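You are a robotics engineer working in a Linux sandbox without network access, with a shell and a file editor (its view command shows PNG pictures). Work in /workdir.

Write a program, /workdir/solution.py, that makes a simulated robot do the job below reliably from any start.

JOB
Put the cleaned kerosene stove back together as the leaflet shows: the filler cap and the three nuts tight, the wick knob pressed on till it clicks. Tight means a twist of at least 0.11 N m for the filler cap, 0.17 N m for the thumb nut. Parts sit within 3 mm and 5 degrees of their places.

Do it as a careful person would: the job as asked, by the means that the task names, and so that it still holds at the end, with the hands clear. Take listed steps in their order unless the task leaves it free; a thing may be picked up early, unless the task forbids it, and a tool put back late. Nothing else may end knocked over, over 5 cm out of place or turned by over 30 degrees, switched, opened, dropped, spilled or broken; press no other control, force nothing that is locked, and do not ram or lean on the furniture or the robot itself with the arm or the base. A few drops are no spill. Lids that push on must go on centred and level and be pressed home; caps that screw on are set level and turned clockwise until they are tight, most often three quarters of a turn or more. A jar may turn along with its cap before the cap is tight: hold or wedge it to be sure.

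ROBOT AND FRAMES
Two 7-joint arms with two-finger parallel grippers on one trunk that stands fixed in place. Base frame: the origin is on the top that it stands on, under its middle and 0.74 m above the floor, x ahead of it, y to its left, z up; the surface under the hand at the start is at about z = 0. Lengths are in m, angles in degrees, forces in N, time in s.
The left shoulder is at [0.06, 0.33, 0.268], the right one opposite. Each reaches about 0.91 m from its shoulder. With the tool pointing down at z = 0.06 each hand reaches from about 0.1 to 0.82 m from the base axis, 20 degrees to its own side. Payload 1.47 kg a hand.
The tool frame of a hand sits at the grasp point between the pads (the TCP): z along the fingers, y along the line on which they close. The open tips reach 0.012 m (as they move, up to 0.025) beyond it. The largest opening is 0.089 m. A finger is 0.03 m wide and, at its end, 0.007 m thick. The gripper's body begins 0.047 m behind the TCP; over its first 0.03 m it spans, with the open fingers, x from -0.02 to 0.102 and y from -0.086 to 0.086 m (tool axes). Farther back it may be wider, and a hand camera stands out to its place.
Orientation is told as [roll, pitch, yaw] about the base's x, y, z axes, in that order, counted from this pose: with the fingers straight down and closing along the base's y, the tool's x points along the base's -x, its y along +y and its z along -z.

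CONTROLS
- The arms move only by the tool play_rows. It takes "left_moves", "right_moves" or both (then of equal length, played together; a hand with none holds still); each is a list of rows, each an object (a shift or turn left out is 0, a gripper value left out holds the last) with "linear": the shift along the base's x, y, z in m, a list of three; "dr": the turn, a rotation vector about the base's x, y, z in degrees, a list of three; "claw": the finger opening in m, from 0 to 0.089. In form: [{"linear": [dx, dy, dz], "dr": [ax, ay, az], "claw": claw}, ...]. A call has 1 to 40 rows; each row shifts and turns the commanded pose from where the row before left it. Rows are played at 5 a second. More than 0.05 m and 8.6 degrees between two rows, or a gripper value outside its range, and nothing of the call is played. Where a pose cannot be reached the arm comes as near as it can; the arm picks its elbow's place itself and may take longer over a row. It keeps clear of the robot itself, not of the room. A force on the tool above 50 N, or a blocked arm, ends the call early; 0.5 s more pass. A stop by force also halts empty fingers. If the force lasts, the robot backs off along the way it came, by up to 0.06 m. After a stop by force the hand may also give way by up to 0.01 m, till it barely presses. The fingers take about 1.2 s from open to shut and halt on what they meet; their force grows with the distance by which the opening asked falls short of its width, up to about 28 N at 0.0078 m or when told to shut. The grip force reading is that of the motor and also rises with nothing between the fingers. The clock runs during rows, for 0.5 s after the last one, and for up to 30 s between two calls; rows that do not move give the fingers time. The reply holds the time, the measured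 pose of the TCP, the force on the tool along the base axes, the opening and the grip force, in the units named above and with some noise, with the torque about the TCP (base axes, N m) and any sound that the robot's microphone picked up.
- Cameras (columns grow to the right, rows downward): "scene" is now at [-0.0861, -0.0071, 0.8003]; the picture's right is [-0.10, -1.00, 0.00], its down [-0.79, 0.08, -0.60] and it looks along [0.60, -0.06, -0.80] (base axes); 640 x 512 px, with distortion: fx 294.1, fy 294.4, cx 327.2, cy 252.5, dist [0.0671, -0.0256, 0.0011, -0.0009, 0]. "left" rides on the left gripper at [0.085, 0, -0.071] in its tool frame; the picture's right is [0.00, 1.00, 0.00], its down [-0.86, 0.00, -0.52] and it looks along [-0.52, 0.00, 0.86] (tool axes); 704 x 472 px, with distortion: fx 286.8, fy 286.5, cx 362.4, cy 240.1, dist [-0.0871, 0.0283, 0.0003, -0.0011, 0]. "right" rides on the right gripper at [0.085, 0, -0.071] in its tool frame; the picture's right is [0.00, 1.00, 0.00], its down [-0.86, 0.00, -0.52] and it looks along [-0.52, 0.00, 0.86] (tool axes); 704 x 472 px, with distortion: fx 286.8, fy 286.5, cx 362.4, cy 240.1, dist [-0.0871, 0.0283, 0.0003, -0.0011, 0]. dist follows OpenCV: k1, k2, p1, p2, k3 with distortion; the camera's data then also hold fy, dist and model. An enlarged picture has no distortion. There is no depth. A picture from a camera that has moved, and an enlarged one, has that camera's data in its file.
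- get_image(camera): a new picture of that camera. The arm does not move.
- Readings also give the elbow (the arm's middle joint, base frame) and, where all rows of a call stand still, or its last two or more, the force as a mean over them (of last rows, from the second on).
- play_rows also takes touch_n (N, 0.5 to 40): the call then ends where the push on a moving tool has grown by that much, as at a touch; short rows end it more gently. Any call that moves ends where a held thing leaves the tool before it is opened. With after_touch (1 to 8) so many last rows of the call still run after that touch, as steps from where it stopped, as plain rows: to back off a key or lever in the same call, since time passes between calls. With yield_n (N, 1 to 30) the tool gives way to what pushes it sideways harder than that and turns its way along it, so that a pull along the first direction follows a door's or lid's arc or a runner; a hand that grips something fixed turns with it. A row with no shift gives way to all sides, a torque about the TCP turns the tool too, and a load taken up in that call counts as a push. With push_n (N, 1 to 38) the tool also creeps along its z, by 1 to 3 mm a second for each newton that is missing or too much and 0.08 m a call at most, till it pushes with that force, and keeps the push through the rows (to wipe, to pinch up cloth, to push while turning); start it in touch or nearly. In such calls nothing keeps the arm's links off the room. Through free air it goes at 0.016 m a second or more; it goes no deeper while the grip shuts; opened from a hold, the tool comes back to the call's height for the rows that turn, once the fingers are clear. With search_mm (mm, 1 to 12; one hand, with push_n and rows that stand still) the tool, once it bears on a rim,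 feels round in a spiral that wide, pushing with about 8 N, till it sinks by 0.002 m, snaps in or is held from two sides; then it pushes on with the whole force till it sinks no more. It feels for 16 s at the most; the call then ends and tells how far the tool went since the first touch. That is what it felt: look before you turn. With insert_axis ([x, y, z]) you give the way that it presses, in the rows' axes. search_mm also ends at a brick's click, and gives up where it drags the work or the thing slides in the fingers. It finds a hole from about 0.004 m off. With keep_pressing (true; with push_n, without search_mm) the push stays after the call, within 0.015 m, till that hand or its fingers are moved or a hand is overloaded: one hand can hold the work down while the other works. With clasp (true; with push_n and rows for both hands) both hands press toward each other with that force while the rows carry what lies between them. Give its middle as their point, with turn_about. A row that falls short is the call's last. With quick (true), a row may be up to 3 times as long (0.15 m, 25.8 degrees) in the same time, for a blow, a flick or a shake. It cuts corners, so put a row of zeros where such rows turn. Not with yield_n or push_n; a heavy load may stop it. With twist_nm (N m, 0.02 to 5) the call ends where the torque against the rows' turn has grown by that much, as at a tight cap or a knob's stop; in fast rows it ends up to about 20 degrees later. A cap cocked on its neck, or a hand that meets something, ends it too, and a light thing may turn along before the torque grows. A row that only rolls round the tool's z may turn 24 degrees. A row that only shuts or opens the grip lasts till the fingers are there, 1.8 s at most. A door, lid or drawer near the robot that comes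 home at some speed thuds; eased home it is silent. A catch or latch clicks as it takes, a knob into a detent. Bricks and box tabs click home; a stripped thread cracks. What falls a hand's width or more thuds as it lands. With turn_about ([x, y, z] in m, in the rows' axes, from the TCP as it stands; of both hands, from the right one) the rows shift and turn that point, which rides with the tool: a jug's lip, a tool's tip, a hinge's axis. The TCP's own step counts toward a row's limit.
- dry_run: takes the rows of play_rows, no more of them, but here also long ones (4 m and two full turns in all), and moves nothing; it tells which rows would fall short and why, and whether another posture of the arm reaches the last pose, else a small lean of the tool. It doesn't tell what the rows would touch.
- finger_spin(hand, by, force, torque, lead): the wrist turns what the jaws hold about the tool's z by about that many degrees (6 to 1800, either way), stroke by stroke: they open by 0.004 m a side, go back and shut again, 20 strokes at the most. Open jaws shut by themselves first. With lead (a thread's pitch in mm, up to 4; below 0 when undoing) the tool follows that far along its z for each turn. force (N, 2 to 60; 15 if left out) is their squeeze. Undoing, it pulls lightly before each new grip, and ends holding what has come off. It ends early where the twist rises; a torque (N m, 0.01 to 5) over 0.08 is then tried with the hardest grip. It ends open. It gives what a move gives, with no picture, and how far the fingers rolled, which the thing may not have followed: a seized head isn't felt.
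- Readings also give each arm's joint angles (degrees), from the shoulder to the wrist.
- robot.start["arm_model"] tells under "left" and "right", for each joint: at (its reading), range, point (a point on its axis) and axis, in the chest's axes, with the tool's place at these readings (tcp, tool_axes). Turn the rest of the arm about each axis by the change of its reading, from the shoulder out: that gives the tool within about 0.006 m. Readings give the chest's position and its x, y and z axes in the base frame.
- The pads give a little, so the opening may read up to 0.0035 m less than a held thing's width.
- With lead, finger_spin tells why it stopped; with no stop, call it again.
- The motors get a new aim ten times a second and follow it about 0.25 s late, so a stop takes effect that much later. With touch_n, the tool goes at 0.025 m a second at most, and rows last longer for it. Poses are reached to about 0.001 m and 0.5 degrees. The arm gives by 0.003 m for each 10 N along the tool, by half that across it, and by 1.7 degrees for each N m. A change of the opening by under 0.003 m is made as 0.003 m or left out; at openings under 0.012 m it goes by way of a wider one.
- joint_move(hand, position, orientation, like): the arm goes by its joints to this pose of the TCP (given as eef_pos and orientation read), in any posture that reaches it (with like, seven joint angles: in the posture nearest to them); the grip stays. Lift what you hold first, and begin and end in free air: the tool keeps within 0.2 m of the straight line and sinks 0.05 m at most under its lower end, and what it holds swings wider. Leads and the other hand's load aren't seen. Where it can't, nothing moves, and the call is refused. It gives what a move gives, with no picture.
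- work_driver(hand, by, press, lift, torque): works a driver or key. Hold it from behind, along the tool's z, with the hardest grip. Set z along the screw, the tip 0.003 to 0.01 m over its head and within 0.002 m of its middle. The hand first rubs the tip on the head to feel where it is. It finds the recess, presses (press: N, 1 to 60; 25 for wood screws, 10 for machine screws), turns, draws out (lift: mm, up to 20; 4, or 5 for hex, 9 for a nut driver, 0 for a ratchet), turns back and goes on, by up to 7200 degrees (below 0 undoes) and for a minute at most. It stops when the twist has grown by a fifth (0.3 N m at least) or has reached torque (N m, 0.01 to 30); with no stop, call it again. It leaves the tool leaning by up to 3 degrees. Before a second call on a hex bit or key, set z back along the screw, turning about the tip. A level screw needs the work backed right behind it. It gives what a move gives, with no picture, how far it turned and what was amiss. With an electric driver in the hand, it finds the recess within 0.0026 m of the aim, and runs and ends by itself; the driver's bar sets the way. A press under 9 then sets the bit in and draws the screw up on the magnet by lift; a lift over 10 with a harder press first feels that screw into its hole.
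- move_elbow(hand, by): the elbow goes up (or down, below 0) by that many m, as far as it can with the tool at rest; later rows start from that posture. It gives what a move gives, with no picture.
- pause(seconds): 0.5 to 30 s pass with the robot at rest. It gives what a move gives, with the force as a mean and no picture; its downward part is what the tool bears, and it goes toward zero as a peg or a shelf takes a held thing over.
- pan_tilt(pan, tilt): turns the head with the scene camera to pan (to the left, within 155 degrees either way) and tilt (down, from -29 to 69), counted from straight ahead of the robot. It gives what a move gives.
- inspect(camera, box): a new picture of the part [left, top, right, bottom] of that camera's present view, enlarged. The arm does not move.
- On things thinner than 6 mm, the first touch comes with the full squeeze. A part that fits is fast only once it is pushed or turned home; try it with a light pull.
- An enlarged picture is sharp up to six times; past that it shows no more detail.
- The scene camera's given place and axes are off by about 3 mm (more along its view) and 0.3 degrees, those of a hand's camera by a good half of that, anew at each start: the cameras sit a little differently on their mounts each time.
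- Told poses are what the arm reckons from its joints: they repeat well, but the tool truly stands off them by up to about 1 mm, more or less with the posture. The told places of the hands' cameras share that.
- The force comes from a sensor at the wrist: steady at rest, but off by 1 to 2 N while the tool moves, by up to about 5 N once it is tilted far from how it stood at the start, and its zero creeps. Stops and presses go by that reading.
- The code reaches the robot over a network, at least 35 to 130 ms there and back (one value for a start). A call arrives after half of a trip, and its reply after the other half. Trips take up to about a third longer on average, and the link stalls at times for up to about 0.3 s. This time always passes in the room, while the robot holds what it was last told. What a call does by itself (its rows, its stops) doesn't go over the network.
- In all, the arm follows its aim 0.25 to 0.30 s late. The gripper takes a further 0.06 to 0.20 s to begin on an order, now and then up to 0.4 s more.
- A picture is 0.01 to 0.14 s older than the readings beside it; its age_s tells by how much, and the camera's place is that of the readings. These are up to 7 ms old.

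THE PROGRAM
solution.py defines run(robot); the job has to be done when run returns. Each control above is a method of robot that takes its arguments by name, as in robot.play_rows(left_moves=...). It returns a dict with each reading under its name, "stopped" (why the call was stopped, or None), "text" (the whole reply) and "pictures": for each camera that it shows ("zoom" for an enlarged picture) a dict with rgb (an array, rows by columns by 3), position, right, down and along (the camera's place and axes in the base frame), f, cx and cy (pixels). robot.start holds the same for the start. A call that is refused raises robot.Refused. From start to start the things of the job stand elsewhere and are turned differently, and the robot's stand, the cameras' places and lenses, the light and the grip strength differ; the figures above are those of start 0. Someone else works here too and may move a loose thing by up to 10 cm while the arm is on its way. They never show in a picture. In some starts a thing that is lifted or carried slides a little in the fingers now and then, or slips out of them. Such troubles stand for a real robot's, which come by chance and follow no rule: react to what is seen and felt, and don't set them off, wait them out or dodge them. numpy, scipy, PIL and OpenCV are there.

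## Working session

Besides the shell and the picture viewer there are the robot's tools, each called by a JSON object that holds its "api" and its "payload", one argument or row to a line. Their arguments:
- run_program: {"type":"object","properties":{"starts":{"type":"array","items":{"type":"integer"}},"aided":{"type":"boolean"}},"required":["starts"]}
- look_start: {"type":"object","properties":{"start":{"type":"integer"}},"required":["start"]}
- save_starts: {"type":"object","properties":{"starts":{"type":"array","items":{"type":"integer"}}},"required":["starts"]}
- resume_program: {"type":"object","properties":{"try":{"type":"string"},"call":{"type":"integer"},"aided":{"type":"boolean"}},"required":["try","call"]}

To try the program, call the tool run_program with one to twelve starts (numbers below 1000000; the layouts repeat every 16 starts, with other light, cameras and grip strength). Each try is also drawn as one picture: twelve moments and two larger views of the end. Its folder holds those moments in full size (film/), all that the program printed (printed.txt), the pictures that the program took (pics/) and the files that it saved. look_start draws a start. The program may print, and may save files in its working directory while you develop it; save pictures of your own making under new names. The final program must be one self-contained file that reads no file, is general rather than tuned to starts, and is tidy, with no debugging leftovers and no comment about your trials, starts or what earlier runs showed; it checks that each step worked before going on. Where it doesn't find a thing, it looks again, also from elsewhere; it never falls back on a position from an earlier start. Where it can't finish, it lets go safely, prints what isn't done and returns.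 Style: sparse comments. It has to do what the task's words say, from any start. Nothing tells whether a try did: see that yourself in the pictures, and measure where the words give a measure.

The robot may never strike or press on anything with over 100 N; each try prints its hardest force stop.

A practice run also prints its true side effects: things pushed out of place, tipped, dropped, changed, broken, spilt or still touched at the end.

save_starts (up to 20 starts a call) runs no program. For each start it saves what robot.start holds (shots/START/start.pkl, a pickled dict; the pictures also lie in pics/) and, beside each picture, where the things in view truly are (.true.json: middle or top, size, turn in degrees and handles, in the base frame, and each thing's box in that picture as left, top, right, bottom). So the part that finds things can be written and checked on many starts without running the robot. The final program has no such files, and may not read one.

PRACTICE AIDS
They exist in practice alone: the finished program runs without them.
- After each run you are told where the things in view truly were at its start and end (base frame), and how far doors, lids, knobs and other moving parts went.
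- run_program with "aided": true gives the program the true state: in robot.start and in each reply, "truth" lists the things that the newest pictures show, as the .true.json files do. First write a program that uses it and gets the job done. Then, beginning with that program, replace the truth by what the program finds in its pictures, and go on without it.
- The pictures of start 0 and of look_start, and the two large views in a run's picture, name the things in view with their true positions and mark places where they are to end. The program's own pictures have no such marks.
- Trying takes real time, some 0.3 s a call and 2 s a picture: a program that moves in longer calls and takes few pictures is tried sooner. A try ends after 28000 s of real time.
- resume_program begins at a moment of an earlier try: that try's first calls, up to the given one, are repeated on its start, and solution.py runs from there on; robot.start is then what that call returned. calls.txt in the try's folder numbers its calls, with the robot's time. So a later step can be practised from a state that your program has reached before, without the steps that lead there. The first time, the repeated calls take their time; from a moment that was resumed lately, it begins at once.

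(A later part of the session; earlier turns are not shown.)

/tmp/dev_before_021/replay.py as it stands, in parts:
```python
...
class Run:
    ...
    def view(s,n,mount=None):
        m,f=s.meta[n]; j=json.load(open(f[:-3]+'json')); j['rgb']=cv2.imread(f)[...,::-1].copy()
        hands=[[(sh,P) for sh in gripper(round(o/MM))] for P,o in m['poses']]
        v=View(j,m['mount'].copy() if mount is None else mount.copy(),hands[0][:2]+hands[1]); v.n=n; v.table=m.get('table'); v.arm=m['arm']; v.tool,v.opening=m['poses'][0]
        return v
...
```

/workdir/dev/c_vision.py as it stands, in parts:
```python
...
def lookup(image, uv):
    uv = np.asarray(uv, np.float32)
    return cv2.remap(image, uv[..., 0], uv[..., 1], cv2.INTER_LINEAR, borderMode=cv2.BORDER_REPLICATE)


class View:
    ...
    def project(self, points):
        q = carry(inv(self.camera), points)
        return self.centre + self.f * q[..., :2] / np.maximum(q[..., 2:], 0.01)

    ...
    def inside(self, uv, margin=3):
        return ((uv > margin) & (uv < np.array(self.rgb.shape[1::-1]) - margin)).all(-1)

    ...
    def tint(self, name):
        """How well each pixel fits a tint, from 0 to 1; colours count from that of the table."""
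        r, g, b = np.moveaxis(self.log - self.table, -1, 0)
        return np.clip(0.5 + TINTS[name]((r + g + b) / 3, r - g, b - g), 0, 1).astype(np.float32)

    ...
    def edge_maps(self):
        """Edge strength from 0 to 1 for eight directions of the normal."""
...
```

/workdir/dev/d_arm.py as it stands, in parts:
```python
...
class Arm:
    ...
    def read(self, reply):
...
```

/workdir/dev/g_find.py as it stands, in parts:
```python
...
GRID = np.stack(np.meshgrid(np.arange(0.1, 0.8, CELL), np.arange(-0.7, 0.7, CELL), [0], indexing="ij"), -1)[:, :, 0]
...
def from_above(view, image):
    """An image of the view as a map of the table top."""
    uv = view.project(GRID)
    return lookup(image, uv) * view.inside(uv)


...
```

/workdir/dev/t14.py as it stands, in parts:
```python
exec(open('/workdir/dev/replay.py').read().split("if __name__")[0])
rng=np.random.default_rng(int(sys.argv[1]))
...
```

```bash
cd /workdir/dev; cat c_vision.py; cat t16.py; cat zsteps.py steps.py zdev.py zrun.py
```

```text
EDGE = 0.03
FINEST = 4 / MM


def least(*values):
    return np.minimum.reduce(values)


TINTS = {"red": lambda light, red, blue: least(red - 0.25, blue + 0.12) * 6,
         "brass": lambda light, red, blue: least(-blue - 0.17, 0.5 * -blue - red + 0.03) * 8,
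         "dark": lambda light, red, blue: least((-light - 0.35) * 4, (red + 0.3) * 8, (0.12 - red) * 10, (blue + 0.04) * 10),
         "pale": lambda light, red, blue: least((light + 0.6) * 4, (red + 0.3) * 8, (0.08 - red) * 10, blue * 15),
         "wood": lambda light, red, blue: least((light + 0.45) * 5, (0.07 - abs(red)) * 20, (0.1 - abs(blue)) * 15),
         "paper": lambda light, red, blue: (blue - 0.1) * 10}


def lookup(image, uv):
    uv = np.asarray(uv, np.float32)
    return cv2.remap(image, uv[..., 0], uv[..., 1], cv2.INTER_LINEAR, borderMode=cv2.BORDER_REPLICATE)


class View:
    """An undistorted picture; mount is its camera's calibration, shared by all its pictures."""

    def __init__(self, picture, mount, hands=(), table=None):
        axes = Rotation.from_matrix(np.c_[picture["right"], picture["down"], picture["along"]])
        self.told, self.mount, self.hands = pose(axes.as_matrix(), picture["position"]), mount, list(hands)
        self.table = table
        self.show(picture["rgb"], picture["f"], np.array([picture["cx"], picture["cy"]]))

    def show(self, rgb, f, centre):
        self.rgb, self.f, self.centre = rgb, f, centre
        self.log = cv2.GaussianBlur(np.log(rgb.astype(np.float32) + 25), (0, 0), 0.7)

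    @property
    def camera(self):
        return self.told @ nudge(self.mount)

    def project(self, points):
        q = carry(inv(self.camera), points)
        return self.centre + self.f * q[..., :2] / np.maximum(q[..., 2:], 0.01)

    def ray(self, uv):
        uv = (np.asarray(uv, float) - self.centre) / self.f
        return unit(np.concatenate([uv, np.ones_like(uv[..., :1])], -1) @ self.camera[:3, :3].T)

    def at_height(self, uv, z):
        eye, ray = self.camera[:3, 3], self.ray(uv)
        return eye + ray * (z - eye[2]) / np.minimum(ray[..., 2:], -1e-3)

    def scale(self, point):
        return self.f / max(carry(inv(self.camera), point)[2], 0.03)

    def inside(self, uv, margin=3):
        return ((uv > margin) & (uv < np.array(self.rgb.shape[1::-1]) - margin)).all(-1)

    def covered(self, points, others=()):
        hidden = ~self.inside(self.project(points)) | (carry(inv(self.camera), points)[:, 2] < 0.02)
        eye = self.camera[:3, 3]
        for shape, T in [*self.hands, *others]:
            hidden |= shape.hides(carry(inv(T), eye), carry(inv(T), points))
        return hidden

    def around(self, point, half, scale):
        """The square round a point, thinned to at most scale pixels a metre; None if out of sight."""
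        here, uv = self.scale(point), self.project(point)
        low, high = np.clip(uv + np.c_[[-1.4, 1.4]] * half * here, 0, self.rgb.shape[1::-1]).astype(int)
        k = min(1.0, scale / here)
        if min(high - low) * k < 9:
            return None
        rgb = cv2.resize(self.rgb[low[1]:high[1], low[0]:high[0]], None, fx=k, fy=k, interpolation=cv2.INTER_AREA)
        part = copy.copy(self)
        part.show(rgb, self.f * k, (self.centre - low + 0.5) * k - 0.5)
        return part

    def tint(self, name):
        """How well each pixel fits a tint, from 0 to 1; colours count from that of the table."""
        r, g, b = np.moveaxis(self.log - self.table, -1, 0)
        return np.clip(0.5 + TINTS[name]((r + g + b) / 3, r - g, b - g), 0, 1).astype(np.float32)

    def silhouette(self, things):
        mask = np.zeros(self.rgb.shape[:2], np.uint8)
        for shape, T in things:
            uv = self.project(carry(T, shape.skin(5 * MM)))
            mask[tuple(uv[self.inside(uv, 0)].astype(int).T[::-1])] = 1
        return cv2.morphologyEx(mask, cv2.MORPH_CLOSE, np.ones((9, 9)))

    def edge_maps(self):
        """Edge strength from 0 to 1 for eight directions of the normal."""
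        gy, gx = np.gradient(self.log, axis=(0, 1))
        across = np.array([np.linalg.norm(gx * np.cos(a) + gy * np.sin(a), axis=2) for a in np.arange(8) * np.pi / 8])
        clean = np.maximum(across - 1.5 * np.roll(across, 4, axis=0), 0)
        clean = np.maximum(clean - 0.5 * ndimage.gaussian_filter(clean, (0, 2, 2)), 0)
        return (clean / (clean + 0.7 * EDGE)).astype(np.float32)


class Outline:
    """The edges of a posed shape that a view should show, and how they move with the pose."""

    def __init__(self, view, shape, T, others=()):
        self.view = view
        rel = inv(view.camera) @ T
        eye = inv(rel)[:3, 3]
        points, along = shape.edges(eye)
        facing = np.flatnonzero(~shape.hides(eye, points))
        self.index = facing[~view.covered(carry(T, points[facing]), others)]
        self.share = len(self.index) / max(len(facing), 1)
        points, along = points[self.index], along[self.index] @ rel[:3, :3].T
        q = carry(rel, points)
        flat = q[:, :2] / q[:, 2:]
        self.uv = view.centre + view.f * flat
        step = along[:, :2] - flat * along[:, 2:]
        self.length, self.tangent = np.linalg.norm(step, axis=1), unit(step)
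        self.normal = self.tangent[:, ::-1] * [-1, 1]
        pull = np.c_[self.normal, -(self.normal * flat).sum(1)] * view.f / q[:, 2:]
        local = pull @ rel[:3, :3]
        self.by_pose = np.c_[local, np.cross(points, local)]
        self.by_mount = -np.c_[pull, np.cross(q, pull)]

    def match(self, reach):
        """Offset in pixels to the likeliest edge near each point, and its weight from 0 to 1."""
        if not len(self.uv):
            return np.zeros(0), np.zeros(0)
        span = int(reach) + 2
        line = self.uv[:, None] + np.arange(-span - 2, span + 3)[:, None] * self.normal[:, None]
        colour = sum(lookup(self.view.log, line + k * self.tangent[:, None]) for k in (-2, 0, 2)) / 3
        slope = np.linalg.norm(colour[:, 2:] - colour[:, :-2], axis=2) / 2
        before, here, after = slope[:, :-2], slope[:, 1:-1], slope[:, 2:]
        offset = np.arange(-span, span + 1) + (before - after) / np.minimum(2 * (before - 2 * here + after), -1e-9)
        weight = ((here > before) & (here >= after)) * here ** 2 / (here ** 2 + EDGE ** 2)
        best = np.arange(len(line)), np.argmax(weight * np.exp(-2 * np.minimum(np.abs(offset) / reach, 9) ** 2), 1)
        found = np.abs(offset[best]) < reach
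        return np.where(found, offset[best], 0), weight[best] * found

    def sweep(self, maps, reach):
        """Edge score for every shift of the outline by up to reach pixels; maps are padded by reach."""
        direction = np.round(np.arctan2(self.normal[:, 1], self.normal[:, 0]) * 8 / np.pi).astype(int) % 8
        u, v = np.round(self.uv).astype(int).T
        windows = np.lib.stride_tricks.sliding_window_view(maps, (2 * reach + 1,) * 2, axis=(1, 2))
        return np.tensordot(self.length.astype(np.float32), windows[direction, v, u], 1) - 0.2 * self.length.sum()


def freedom(side, along, lean, spin):
    """Standard deviations of a pose: mm across and along its axis, degrees of lean and spin."""
    return np.array([side * MM, side * MM, along * MM, *np.radians([lean, lean, spin])]) + 1e-9


FIXED, LOOSE, SLIDING = freedom(0, 0, 0, 0), freedom(10, 10, 15, 0), freedom(10, 0, 0, 5)


def thinned(views, shape, T, pixels, half=1.6):
    parts = (view.around(shape.middle(T), half * shape.size, pixels / shape.size) for view in views)
    return [part for part in parts if part is not None]


def polish(views, shape, T, sigma=LOOSE, others=(), coarsest=28, sway=FIXED):
    """Fits a pose to the edges, from coarse pictures to fine ones; and the camera's mount, as far as sway allows."""
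    drift, prior, finest = np.zeros(12), np.r_[sigma, sway] ** -2, shape.size * FINEST
    for pixels in np.geomspace(coarsest, finest, 1 + int(np.log2(finest / coarsest) + 0.5)):
        scaled = thinned(views, shape, T, pixels)
        for reach in (4, 3, 2) if scaled else ():
            rows, offsets, weights = [], [], []
            for view in scaled:
                outline = Outline(view, shape, T, others)
                offset, weight = outline.match(reach)
                noise = np.hypot(0.4, 0.2 * MM * view.scale(shape.middle(T)))
                rows.append(np.c_[outline.by_pose, outline.by_mount])
                offsets.append(offset)
                weights.append(weight * 40 / max(len(weight), 100) / noise ** 2)
            J, offset, weight, x = np.vstack(rows), np.concatenate(offsets), np.concatenate(weights), np.zeros(12)
            for _ in range(5):
                w = weight / (1 + ((offset - J @ x) / (0.3 * reach)) ** 2)
                x = np.linalg.solve(J.T @ (J * w[:, None]) + np.diag(prior), J.T @ (w * offset) - prior * drift)
            T, drift = T @ nudge(x[:6]), drift + x
            views[0].mount += x[6:]
    return T


def evidence(views, shape, T, others):
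    """The normals and lengths of the expected edges, and how clearly each is shown."""
    rows = [np.zeros((0, 4))]
    for view in thinned(views, shape, T, shape.size * FINEST):
        outline = Outline(view, shape, T, others)
        offset, weight = outline.match(2.5)
        rows.append(np.c_[outline.normal, outline.length, weight * np.exp(-(offset / 1.5) ** 2)])
    rows = np.vstack(rows)
    return rows[:, :2], rows[:, 2], rows[:, 3]


def support(views, shape, T, others=()):
    """The share of the expected edges that the views show, and the length of edge that this explains."""
    _, length, shown = evidence(views, shape, T, others)
    return length @ shown / max(length.sum(), shape.size), length @ (shown - 0.3)


def firmness(view, shape, T, others=()):
    """The support in the direction that has least of it, which tells a rod from a mere line."""
    normal, length, shown = evidence([view], shape, T, others)
    expected = normal.T * length @ normal + 0.05 * shape.size * np.eye(2)
    return np.linalg.eigvals(np.linalg.solve(expected, normal.T * (length * shown) @ normal)).real.min()


def sphere(step, limit=180):
    """Directions about step degrees apart, up to limit degrees from the vertical."""
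    return [turn(Z, around) @ turn(Y, lean)
            for lean in np.arange(0, limit + 1, step)
            for around in np.linspace(0, 360, max(1, round(360 * np.sin(np.radians(lean)) / step)), endpoint=False)]


def crossing(rays, near, weight=0.02):
    """The point nearest to some (eye, direction) rays, drawn a little toward near."""
    forms = [np.eye(3) - np.outer(d, d) for _, d in rays]
    return np.linalg.solve(sum(forms) + weight * np.eye(3), sum(F @ e for F, (e, _) in zip(forms, rays)) + weight * near)


def rank(views, shape, guesses, doubt, others=(), mask=lambda view: 1):
    """The guesses, each moved sideways by up to doubt onto the edges within the mask, the best first."""
    middles = np.array([shape.middle(T) for T in guesses])
    centre = middles.mean(0)
    spread = np.linalg.norm(middles - centre, axis=1).max()
    coarse = thinned(views, shape, shape.posed(centre, np.eye(3)), 26, 1.3 + (doubt + spread) / shape.size)
    reaches = [max(2, int(doubt * view.scale(centre))) for view in coarse]
    maps = [np.pad(view.edge_maps() * mask(view), ((0, 0), (r, r), (r, r))) for view, r in zip(coarse, reaches)]
    ranked = []
    for T, middle in zip(guesses, middles):
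        total, rays = 0.0, []
        for view, edge_map, reach in zip(coarse, maps, reaches):
            score = Outline(view, shape, T, others).sweep(edge_map, reach)
            v, u = np.unravel_index(np.argmax(score), score.shape)
            if score[v, u] > 0:
                total += score[v, u] * view.f / view.scale(middle)
                rays.append((view.camera[:3, 3], view.ray(view.project(middle) + [u - reach, v - reach])))
        ranked.append((total, shape.posed(crossing(rays, middle), T[:3, :3])))
    return sorted(ranked, key=lambda item: -item[0])


def search(views, shape, guesses, doubt, sigma=LOOSE, others=(), keep=6):
    """The best pose that can be had from the guesses, with its support."""
    fits = [polish(views, shape, T, sigma, others) for _, T in rank(views, shape, guesses, doubt, others)[:keep]]
    (share, _), T = max(((support(views, shape, T, others), T) for T in fits), key=lambda item: item[0][1])
    return T, share


def colour_share(views, shape, T, tint, others=()):
    """How much of the visible surface has the tint."""
    skin, values = shape.skin(shape.size / 6), [np.zeros(1)]
    for view in thinned(views, shape, T, 40):
        points = carry(T, skin[~shape.hides(carry(inv(T), view.camera[:3, 3]), skin)])
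        points = points[~view.covered(points, others)]
        if len(points):
            values.append(lookup(view.tint(tint), view.project(points)[None])[0])
    return np.concatenate(values).mean()
exec(open('/workdir/dev/t10.py').read().split("if __name__")[0])
new=Arm.effort
def oldeff(self,T,rise=0.0):
    stretch, off, lean = max(self.stretch(T), self.stretch(raised(T, rise))), abs(self.winding(T) - 180), angle(T[:3, 2], -Z)
    if stretch > 0.638 or off > 135 or gap(T[:3, 3], self.shoulder) < 0.2: return np.inf
    return max(stretch - 0.6, 0) / 0.04 + (off / 135) ** 4 + (lean / 30) ** 2
def tr(job,p):
    t0=time.time()
    for k,goals in enumerate(job.destinations(p)):
        r=job.plan(p,p.at,goals)
        if r:
            arm,at,g=r; keep=p.at; p.at=None; c,T=job.placing(job.terrain(),arm,p,goals,g); p.at=keep
            return f"L{k} {arm.name[0]} rel{angle(g[:3,2],-Z):.0f} pick{angle((at@g)[:3,2],-Z):.0f} c{arm.clearance(arm.posture(at@g))*1e3:.0f} put{angle((T@g)[:3,2],-Z):.0f}",time.time()-t0
    return 'NONE',time.time()-t0
for run in sys.argv[1:]:
    for k in range(14):
        f=f'/workdir/runs/{run}/state_{k}.pkl'
        if not os.path.exists(f): continue
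        job=old(f); p=job.parts[k]
        if p.at is None: continue
        Arm.effort=oldeff; a,ta=tr(job,p); Arm.effort=new; b,tb=tr(job,p)
        if a!=b or a[:2]!='L0' or tb>10: print(run[-2:],p.name,f'tilt{tilt(p.at):.0f}',p.at[:2,3].round(2),a,'->',b,f'{ta:.0f}s {tb:.0f}s',flush=True)

STEPS = range(0, 14)
STATE = b''
import sys,glob,pickle
a,b=int(sys.argv[1]),int(sys.argv[2])
st=b''
if len(sys.argv)>3:
    st=open(sorted(glob.glob('/workdir/runs/%s*'%sys.argv[3]))[-1]+'/state_%d.pkl'%a,'rb').read(); print('call',pickle.loads(st)['n'])
open('/workdir/dev/zsteps.py','w').write(f'\nSTEPS = range({a}, {b})\nSTATE = {st!r}\n')


import pickle, traceback
np.set_printoptions(precision=3, suppress=True, linewidth=200)
LOG = dict(n=0, views=[])


def spy(robot, quiet=False):
    class R:
        start, Refused = robot.start, robot.Refused
        def __getattr__(self, name):
            def call(**k):
                r = getattr(robot, name)(**k)
                LOG['n'] += 1
                LOG['last'] = r
                if name != 'inspect' and not quiet:
                    for h in ('left', 'right'):
                        if h + '_moves' in k or k.get('hand') == h or name == 'pause' and LOG.get('h') == h:
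                            LOG['h'] = h
                            opts = {a: b for a, b in k.items() if not a.endswith('_moves')}
                            extra = [l for l in r['text'].split('\n') if not re.match(r'(left|right|time_s|chest|head|truth)', l) and l.strip()]
                            print(f"  #{LOG['n']} {h[0]} n{len(k.get(h + '_moves', []))}", opts or '', (np.array(r[h + '_eef_pos']) * 1e3).round(1).tolist(), r[h + '_orientation'], 'F', r[h + '_wrist_force'], 'T', r[h + '_torque'],
                                  'w', r[h + '_gripper_width'], r[h + '_finger_force'], (r['stopped'] or '')[:75], ' | '.join(extra)[:300], r[h + '_joint angles'] if 'leant' in r['text'] or r['stopped'] and 'force on the tool changed' not in r['stopped'] else '')
                return r
            return call
    return R()


_look = Arm.look
def look(self, *a):
    v = _look(self, *a)
    LOG['views'].append(dict(n=LOG['n'], arm=self.name, told=v.told, mount=v.mount.copy(), table=self.table, poses=[(x.pose, x.opening) for x in (self, self.other)]))
    v.n = LOG['n']
    return v
Arm.look = look

NAMES = {id(v): k for k, v in list(globals().items()) if isinstance(v, Shape)}
_polish = polish
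def noisy(views, shape, T, sigma=LOOSE, others=(), coarsest=28, sway=FIXED):
    if QUIET: return _polish(views, shape, T, sigma, others, coarsest, sway)
    m = views[0].mount.copy()
    R = _polish(views, shape, T, sigma, others, coarsest, sway)
    if not QUIET: print('    fit', NAMES.get(id(shape), 'STOVE'), [getattr(v, 'n', 0) for v in views], 'd', (R[:3, 3] - T[:3, 3]) * 1e3, 'r', difference(T, R)[1], 'sway', (views[0].mount - m)[:3] * 1e3,
          'sup', [round(float(support([v], shape, R, others)[0]), 2) for v in views])
    LOG.setdefault('fits', []).append((NAMES.get(id(shape), shape.given), [(v.n, v.mount.copy()) for v in views], T, R, [(NAMES.get(id(s), s.given), P) for s, P in others]))
    return R


QUIET = []
_search = search
def search(*a, **k):
    QUIET.append(1)
    try:
        return _search(*a, **k)
    finally:
        QUIET.pop()


def dump():
    pickle.dump({k: LOG.get(k) for k in ('views', 'fits')}, open('log.pkl', 'wb'))


def save_state(job, robot, tag):
    start = {k: robot.start[k] for k in ('chest position', 'arm_model', 'text')}
    arms = [{k: (dict(v, rgb=np.zeros(v['rgb'].shape[:2] + (0,))) if k == 'lens' else v) for k, v in vars(a).items() if k not in ('robot', 'other', 'part')} for a in job.arms]
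    extra = {k: v for k, v in vars(job).items() if k in ('tank', 'leaflet', 'bare', 'top')}
    pickle.dump(dict(v=2, extra=extra, arms=arms, parts=[(p.at, p.place, p.done, p.doubtful, p.last) for p in job.parts], n=LOG['n']), open(f'state_{tag}.pkl', 'wb'))
    print('STATE', tag, 'call', LOG['n'])


def load_state(robot, data):
    job = Job.__new__(Job)
    job.arms = Arm.__new__(Arm), Arm.__new__(Arm)
    for a, d, o in zip(job.arms, data['arms'], job.arms[::-1]):
        vars(a).update(d, robot=robot, other=o, part=None)
    job.parts, job.bumps = make_parts(), []
    vars(job).update(data['extra'])
    job.stove = TANK
    for a in job.arms: a.heard, a.ledge = '', carry(job.leaflet, LEDGE)
    if not data.get('v'): job.tank = job.tank @ spun(-90)
    for p, (p.at, p.place, p.done, p.doubtful, p.last) in zip(job.parts, data['parts']):
        if not data.get('v'):
            if p.place is not None: p.place = spun(90) @ p.place
            if p.shape is PLATE and p.at is not None: p.at = p.at @ spun(-90)
        if p.done: job.stove = job.stove.joined(p.shape, p.place[:3, 3])
    LOG['n'] = data['n']
    return job


_follow = Arm.follow
def follow(self, poses, stopped):
    _follow(self, poses, stopped)
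    m, r = difference(self.aim, self.pose)
    if np.linalg.norm(m) > 1.5 * MM or np.linalg.norm(r) > 0.7: print('      off', (m * 1e3).round(1), r.round(1))
Arm.follow = follow


def TRUTH(arm, part):
    r = arm.robot.get_image(camera='scene')
    for t in r.get('truth') or []:
        if 'tank' in t['name'] or part.name in t['name'] and t['centre'][2] > 0.05: print('      TRUE', t['name'], t['centre'], t['yaw'], t['tilt'], t['foot_top_z'])


def report(job, robot, parts):
    r = robot.get_image(camera='scene')
    tr = r.get('truth') or []
    out = []
    for p in parts:
        T = job.where(p)
        ts = [t for t in tr if p.name in t['name']]
        if T is None or not ts:
            out.append(f'{p.name}: {"MISSING" if T is None else "unseen"}'); continue
        t = min(ts, key=lambda t: np.linalg.norm(p.shape.middle(T) - t['centre']))
        out.append(f"{p.name}: {((p.shape.middle(T) - t['centre']) * 1e3).round().astype(int)} t{tilt(T):.0f}/{t['tilt']}")
    print('REPORT', '; '.join(out))


def run(robot):
    global polish
    robot = spy(robot)
    job = load_state(robot, pickle.loads(STATE)) if STATE else Job(robot)
    try:
        if not STATE:
            job.attempt('survey', job.survey)
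            report(job, robot, job.parts)
            save_state(job, robot, 0)
        polish = noisy
        for k in STEPS:
            print('==', k, job.parts[k].name, 't', LOG.get('last', {}).get('time_s'))
            job.attempt(job.parts[k].name, job.install, job.parts[k])
            report(job, robot, [job.parts[k]])
            save_state(job, robot, k + 1)
        job.attempt('end', job.let_go)
    except Exception:
        print(traceback.format_exc())
    dump()
    print('END', [p.name for p in job.parts if not p.done], '\n' * 900)
```

```bash
cd /workdir; ls runs/022_start74 runs/022_start74/pics | head -80; cat dev/t10.py
```

```text
runs/022_start74:
calls.txt
film
film.png
pics
printed.txt
solution.py

runs/022_start74/pics:
000_left.json
000_left.png
000_right.json
000_right.png
000_scene.json
000_scene.png
010_zoom.json
010_zoom.png
011_zoom.json
011_zoom.png
020_zoom.json
020_zoom.png
022_zoom.json
022_zoom.png
026_zoom.json
026_zoom.png
031_zoom.json
031_zoom.png
034_zoom.json
034_zoom.png
038_zoom.json
038_zoom.png
040_zoom.json
040_zoom.png
042_zoom.json
042_zoom.png
046_zoom.json
046_zoom.png
049_zoom.json
049_zoom.png
050_zoom.json
050_zoom.png
052_zoom.json
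052_zoom.png
054_zoom.json
054_zoom.png
055_zoom.json
055_zoom.png
057_zoom.json
057_zoom.png
058_zoom.json
058_zoom.png
059_zoom.json
059_zoom.png
061_zoom.json
061_zoom.png
062_zoom.json
062_zoom.png
064_zoom.json
064_zoom.png
065_zoom.json
065_zoom.png
067_zoom.json
067_zoom.png
068_zoom.json
068_zoom.png
069_zoom.json
069_zoom.png
071_zoom.json
071_zoom.png
072_zoom.json
072_zoom.png
073_zoom.json
073_zoom.png
074_zoom.json
074_zoom.png
076_zoom.json
076_zoom.png
078_zoom.json
078_zoom.png
079_zoom.json
exec(open('/workdir/dev/lib.py').read().replace("__file__","'/workdir/dev/lib.py'"))
LOG={}
src=open('/workdir/dev/zdev.py').read(); exec(src[src.index('def load_state'):src.index('_follow =')])
def old(f):
    job=load_state(None,pickle.load(open(f,'rb')))
    return job
if __name__=='__main__':
    def tr(job,p):
        t0=time.time(); out=[]
        for k,goals in enumerate(job.destinations(p)):
            r=job.plan(p,p.at,goals)
            if r:
                arm,at,g=r; keep=p.at; p.at=None; c,T=job.placing(job.terrain(),arm,p,goals,g); p.at=keep
                print(p.name,'tilt',round(tilt(p.at)),'level',k,arm.name,'rel',round(angle(g[:3,2],-Z)),'pick',round(angle((at@g)[:3,2],-Z)),'put',round(angle((T@g)[:3,2],-Z)),T[:3,3].round(2),f'{time.time()-t0:.0f}s'); return k,T
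        print(p.name,'tilt',round(tilt(p.at)),'NONE',f'{time.time()-t0:.0f}s'); return 0,None
    job=old('/workdir/runs/017_start32/state_4.pkl')
    for i,flip in ((4,0),(10,0),(11,1),(4,1)):
        p=job.parts[i]
        if flip: p.at=pose(turn(Y,180),(*p.at[:2,3],p.shape.height+0.008))
        for _ in range(3):
            k,T=tr(job,p)
            if k==0: break
            p.at=T
    for s in (33,36,44,43,41,35):
        job=old(f'/workdir/runs/017_start{s}/state_10.pkl') if os.path.exists(f'/workdir/runs/017_start{s}/state_10.pkl') else None
        if job: print(s,end=' '); tr(job,job.parts[10])
```

```bash
cd /workdir; ls runs/022_start74/pics | grep png | sed -n 60,110p | tr '\n' ' '; sed -n 1,3p runs/022_start74/calls.txt; grep -n inspect runs/022_start74/calls.txt | sed -n 60,80p | cut -c1-120; cat dev/mont.py; cat dev/lib.py | head -30
```

```text
196_zoom.png 213_zoom.png 217_zoom.png 220_zoom.png 223_zoom.png 246_zoom.png 248_zoom.png 252_zoom.png 255_zoom.png 257_zoom.png 258_zoom.png 261_zoom.png 264_zoom.png 267_zoom.png 270_zoom.png 272_zoom.png 273_zoom.png 277_zoom.png 279_zoom.png 283_zoom.png 288_zoom.png 291_zoom.png 292_zoom.png 296_zoom.png 298_zoom.png 303_zoom.png 308_zoom.png 311_zoom.png 312_zoom.png 316_zoom.png 318_zoom.png 323_zoom.png 328_zoom.png 331_zoom.png 332_zoom.png 336_zoom.png 338_zoom.png 343_zoom.png 1 1.2 s play_rows
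2 2.3 s move_elbow
3 3.5 s play_rows
185:185 392.6 s inspect
188:188 406.1 s inspect
209:209 449.3 s inspect
211:211 452.8 s inspect
214:214 457.6 s inspect
217:217 463.7 s inspect
219:219 469.6 s inspect
220:220 470.9 s inspect
223:223 476.6 s inspect
225:225 480.1 s inspect
228:228 485.2 s inspect
231:231 498.8 s inspect
233:233 504.7 s inspect
234:234 506.0 s inspect
237:237 511.8 s inspect
239:239 515.3 s inspect
243:243 521.3 s inspect
247:247 536.5 s inspect
250:250 543.2 s inspect
251:251 544.5 s inspect
255:255 551.1 s inspect
import sys,glob
from PIL import Image, ImageDraw
def mont(fs,cols,W,out='/workdir/pics/a.png',rot=False):
    ims=[Image.open(f).convert('RGB') for f in fs]
    H=int(W*474/704)
    rows=(len(ims)+cols-1)//cols
    m=Image.new('RGB',(W*cols,H*rows))
    for k,(f,im) in enumerate(zip(fs,ims)):
        if rot: im=im.rotate(180)
        im.thumbnail((W,H),Image.LANCZOS)
        ImageDraw.Draw(im).text((3,3),f.split('/')[-1][:-4],fill=(255,255,0))
        m.paste(im,((k%cols)*W,(k//cols)*H))
    m.save(out)
if __name__=='__main__':
    run=sorted(glob.glob('/workdir/runs/%s*'%sys.argv[1]))[-1]
    cols,W=int(sys.argv[2]),int(sys.argv[3])
    fs=[]
    for a in sys.argv[4:]:
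        if '-' in a:
            lo,hi=map(int,a.split('-')); fs+=[f for f in sorted(glob.glob(run+'/pics/*.png')) if lo<=int(f.split('/')[-1].split('_')[0])<=hi]
        else: fs+=sorted(glob.glob(run+'/pics/%03d_*.png'%int(a)))
    mont(fs,cols,W)
import glob,pickle,sys,os,time
_d=os.path.dirname(__file__)
for _f in sorted(glob.glob(_d+'/[a-y]_*.py')): exec(compile(open(_f).read(),_f,'exec'))
np.set_printoptions(precision=4,suppress=True,linewidth=200)
def overlay(view,items,others=(),scale=1.0):
    im=view.rgb.copy()
    for k,(shape,T) in enumerate(items):
        o=Outline(view,shape,T,others)
        col=[(255,0,255),(0,255,0),(255,255,0),(0,255,255)][k%4]
        for p,t in zip(o.uv,o.tangent):
            cv2.line(im,tuple(((p-2*t)*16).astype(int)),tuple(((p+2*t)*16).astype(int)),col,1,cv2.LINE_AA,4)
    return im
def sheet(ims,cols,W,out='/workdir/pics/a.png',labels=None):
    H=int(W*474/704); rows=(len(ims)+cols-1)//cols
    m=np.zeros((H*rows,W*cols,3),np.uint8)
    for k,im in enumerate(ims):
        s=min(W/im.shape[1],H/im.shape[0])
        im=cv2.resize(im,None,fx=s,fy=s,interpolation=cv2.INTER_AREA)[:H,:W].copy()
        if labels: cv2.putText(im,str(labels[k]),(3,14),cv2.FONT_HERSHEY_SIMPLEX,0.45,(255,255,0),1,cv2.LINE_AA)
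        m[(k//cols)*H:(k//cols)*H+im.shape[0],(k%cols)*W:(k%cols)*W+im.shape[1]]=im
    cv2.imwrite(out,m[...,::-1])
def dimfit(views,make,par,free,T,dofs,mounts=(),reaches=(12,8,5,3,2,2),slop=0.5):
    """joint fit of dimensions, pose, camera mounts and a shift per arm posture (sigma slop mm)"""
    par=dict(par); T=T.copy()
    key=lambda v:tuple(np.round(v.tool[:3,3]/0.01))+tuple(np.round(v.tool[:3,0],1))
    groups=sorted({key(v) for v in views})
    for v in views:
        if not hasattr(v,'slop'): v.slop=np.zeros(3)
    for reach in reaches:
        sh=make(par); A=[];b=[];w=[]; shs=[]
```

View /workdir/runs/022_start74/pics/038_zoom.png

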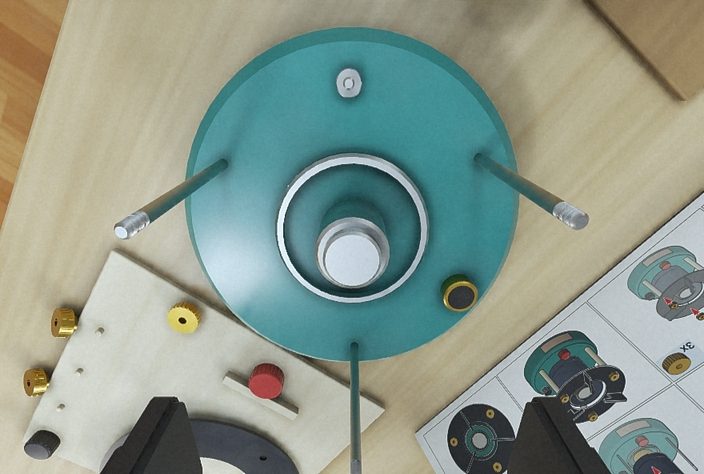

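```bash
cd /workdir/dev; python3 mont.py 022_start74 3 450 213 217 220 223 246 248
```

```text
(no output)
```

View /workdir/pics/a.png

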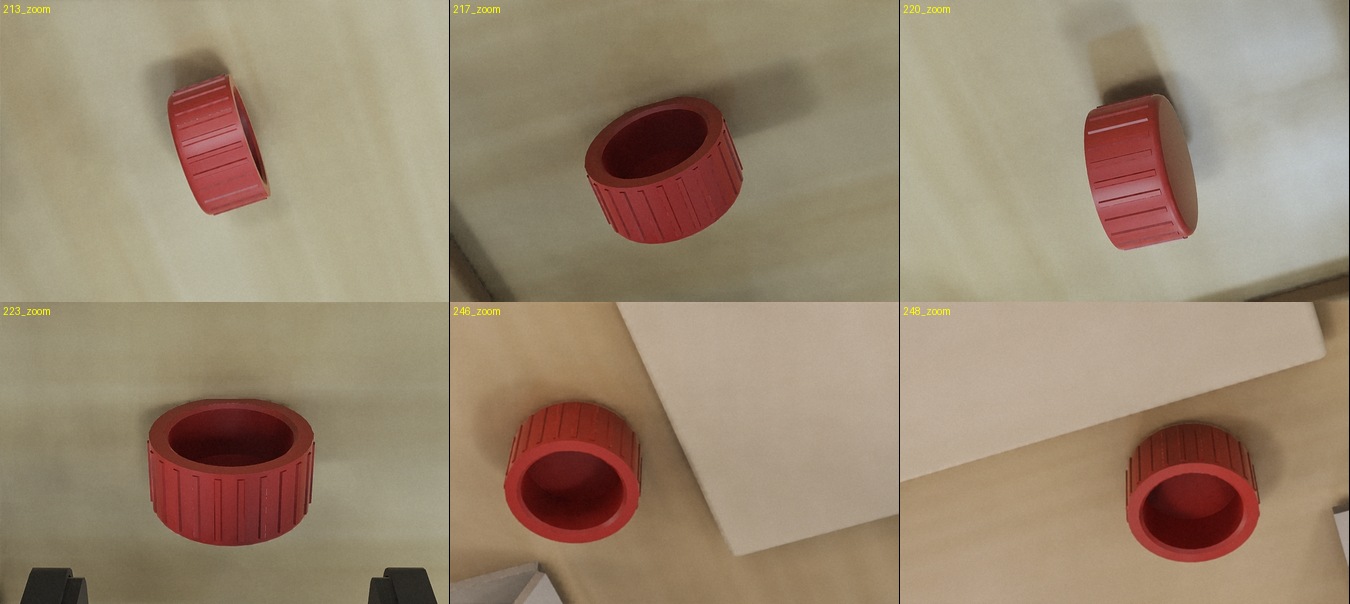

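```bash
cd /workdir/dev; cat replay.py; ls -d ../runs/*/ | tr '\n' ' ' | sed 's#../runs/##g'; ls ../runs/*/log.pkl | tr '\n' ' ' | sed 's#../runs/##g'; ls ../runs/017_start32
```

```text
exec(open('/workdir/dev/lib.py').read().replace("__file__","'/workdir/dev/lib.py'"))
import json
S=lambda k: globals()[k] if isinstance(k,str) else Shape(*k)
class Run:
    def __init__(s,name):
        s.dir=sorted(glob.glob('/workdir/runs/%s*'%name))[-1]
        d=pickle.load(open(s.dir+'/log.pkl','rb')); s.fits=d['fits'] or []; s.log=d
        files=sorted(glob.glob(s.dir+'/pics/*_zoom.png'),key=lambda f:int(f.split('/')[-1].split('_')[0]))
        s.meta={m['n']:(m,f) for m,f in zip(d['views'],files)}
    def view(s,n,mount=None):
        m,f=s.meta[n]; j=json.load(open(f[:-3]+'json')); j['rgb']=cv2.imread(f)[...,::-1].copy()
        hands=[[(sh,P) for sh in gripper(round(o/MM))] for P,o in m['poses']]
        v=View(j,m['mount'].copy() if mount is None else mount.copy(),hands[0][:2]+hands[1]); v.n=n; v.table=m.get('table'); v.arm=m['arm']; v.tool,v.opening=m['poses'][0]
        return v
    def fit(s,name,n):
        for k,vs,T0,T,oth in s.fits[::-1]:
            if (k if isinstance(k,str) else 'STOVE')==name and n in [a for a,_ in vs]:
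                return [s.view(a,m) for a,m in vs],S(k),T0,T,[(S(a),P) for a,P in oth]
    def show(s,ns,cols=2,W=704,crop=None):
        ims=[]
        for n in ns:
            im=None
            for k,vs,T0,T,oth in s.fits:
                for a,m in vs:
                    if a==n:
                        v=s.view(a,m)
                        if im is not None: v.rgb=im
                        im=overlay(v,[(S(k),T)],[(S(a),P) for a,P in oth])
            ims.append(im if im is not None else s.view(n).rgb)
        sheet(ims,cols,W,labels=ns)
if __name__=='__main__':
    Run(sys.argv[1]).show([int(a) for a in sys.argv[4:]],int(sys.argv[2]),int(sys.argv[3]))
002_start0/ 003_start0/ 005_start0/ 006_start0/ 007_start0/ 008_start0/ 009_start0/ 009_start12/ 010_start4/ 011_start4/ 012_start4/ 013_start4/ 014_start4/ 015_start4/ 016_start16/ 016_start17/ 016_start19/ 016_start21/ 016_start22/ 016_start23/ 016_start25/ 016_start27/ 016_start28/ 016_start31/ 017_start32/ 017_start33/ 017_start35/ 017_start36/ 017_start38/ 017_start41/ 017_start43/ 017_start44/ 018_start48/ 018_start59/ 019_start36/ 020_start64/ 020_start65/ 020_start66/ 020_start69/ 020_start70/ 020_start71/ 020_start72/ 020_start74/ 020_start76/ 020_start77/ 020_start78/ 020_start79/ 021_start0/ 022_start69/ 022_start70/ 022_start71/ 022_start74/ 010_start4/log.pkl 012_start4/log.pkl 013_start4/log.pkl 014_start4/log.pkl 015_start4/log.pkl 016_start16/log.pkl 016_start17/log.pkl 016_start19/log.pkl 016_start21/log.pkl 016_start22/log.pkl 016_start23/log.pkl 016_start25/log.pkl 016_start27/log.pkl 016_start28/log.pkl 016_start31/log.pkl 017_start32/log.pkl 017_start33/log.pkl 017_start35/log.pkl 017_start36/log.pkl 017_start38/log.pkl 017_start41/log.pkl 017_start43/log.pkl 017_start44/log.pkl 019_start36/log.pkl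 020_start64/log.pkl 020_start65/log.pkl 020_start66/log.pkl 020_start69/log.pkl 020_start70/log.pkl 020_start71/log.pkl 020_start72/log.pkl 020_start74/log.pkl 020_start76/log.pkl 020_start77/log.pkl 020_start78/log.pkl 020_start79/log.pkl calls.txt
film
film.png
log.pkl
pics
printed.txt
solution.py
state_0.pkl
state_1.pkl
state_2.pkl
state_3.pkl
state_4.pkl
```

```bash
cd /workdir/dev; cat > t17.py <<'EOF'
exec(open('/workdir/dev/replay.py').read().split("if __name__")[0])
def scans(r):
    out=[]
    for m in r.log['views']:
        v=None
        T=m['poses'][0][0]
        if abs(T[2,3]-0.4)<0.005 and len(out)<6:
            out.append(m['n'])
    return [r.view(n) for n in out[2:6]]
def maps(views):
    old=np.zeros(GRID.shape[:2],bool); new=old.copy()
    for v in views:
        rough=cv2.dilate(v.edge_maps().max(0),np.ones((3,3)))
        old|=from_above(v,v.tint('wood')*(rough<0.62))>0.5
        new|=plain(v)
    return old,new
def plain(view):
    rough=cv2.dilate(view.edge_maps().max(0),np.ones((3,3)))
    wood=from_above(view,view.tint('wood')*(rough<THR))>0.5
    labels,_=ndimage.label(~wood,np.ones((3,3)))
    return ndimage.distance_transform_edt(wood|(np.bincount(labels.ravel())<MINC)[labels])>3
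THR,MINC=float(sys.argv[1]),int(sys.argv[2])
ims=[]
for name in sys.argv[3:]:
    r=Run(name); vs=scans(r); old,new=maps(vs)
    ortho=np.zeros(GRID.shape,np.float32); w=np.zeros(GRID.shape[:2],np.float32)
    for v in (vs[0],vs[2]):
        uv=v.project(GRID); k=v.inside(uv)*np.exp(-((uv-v.centre)**2).sum(-1)/100**2); ortho+=lookup(v.rgb,uv)*k[...,None]; w+=k
    im=(ortho/(w[...,None]+1e-20)).astype(np.uint8)
    im=cv2.resize(im,None,fx=2,fy=2)
    big=lambda m:cv2.resize(m.astype(np.uint8),None,fx=2,fy=2,interpolation=cv2.INTER_NEAREST)
    im[big(new)>0]=(im[big(new)>0]*0.75+np.array([0,60,0])).astype(np.uint8)
    ims.append(im[::-1,::-1])
ims=[np.hstack(ims[i:i+2]) for i in range(0,len(ims),2)]
cv2.imwrite('/workdir/pics/a.png',np.vstack(ims)[...,::-1])
EOF
python3 t17.py 0.5 8 020_start74 020_start64 020_start65 020_start66 020_start69 020_start70
```

```text
(no output)
```

View /workdir/pics/a.png

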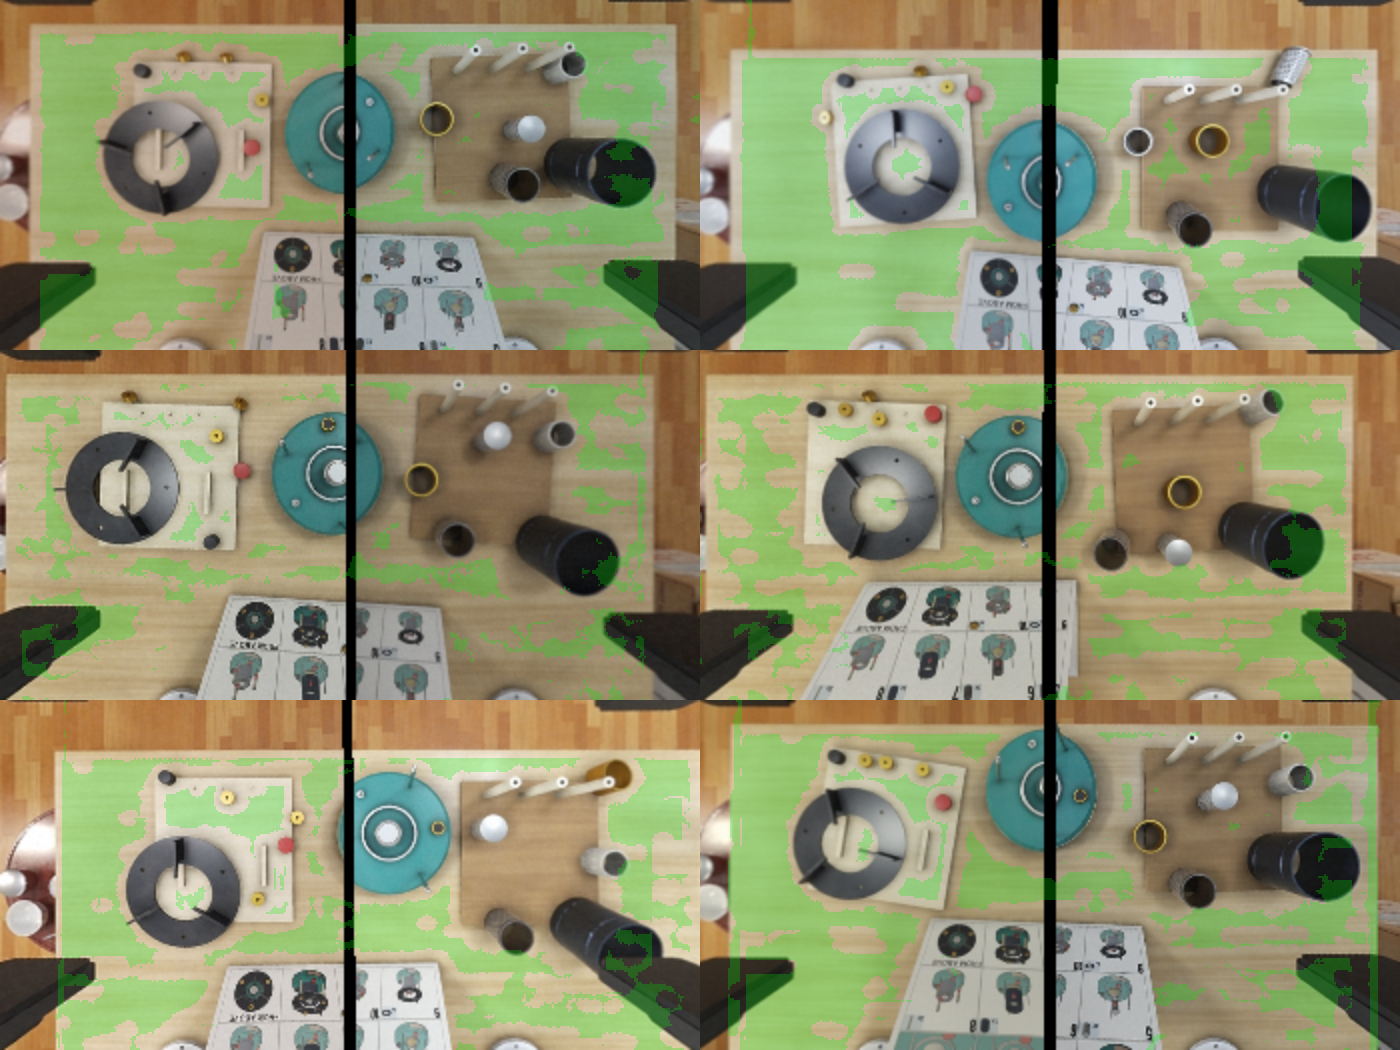

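```bash
cd /workdir/dev; python3 - <<'EOF'
s=open('t17.py').read()
a=s.index('def plain'); b=s.index('THR,MINC=')
s=s[:a]+'''def plain(view):
    colours = lookup(cv2.GaussianBlur(view.log, (0, 0), 1), view.project(GRID))
    contrast = np.linalg.norm(cv2.morphologyEx(colours, cv2.MORPH_GRADIENT, np.ones((3, 3))), axis=2)
    wood=(from_above(view, view.tint("wood")) > 0.5) & (contrast < THR)
    return ndimage.binary_erosion(wood, iterations=MINC)
'''+s[b:]
open('t17.py','w').write(s)
EOF
python3 t17.py 0.12 2 020_start74 020_start64 020_start65 020_start66 020_start69 020_start70
```

```text
(no output)
```

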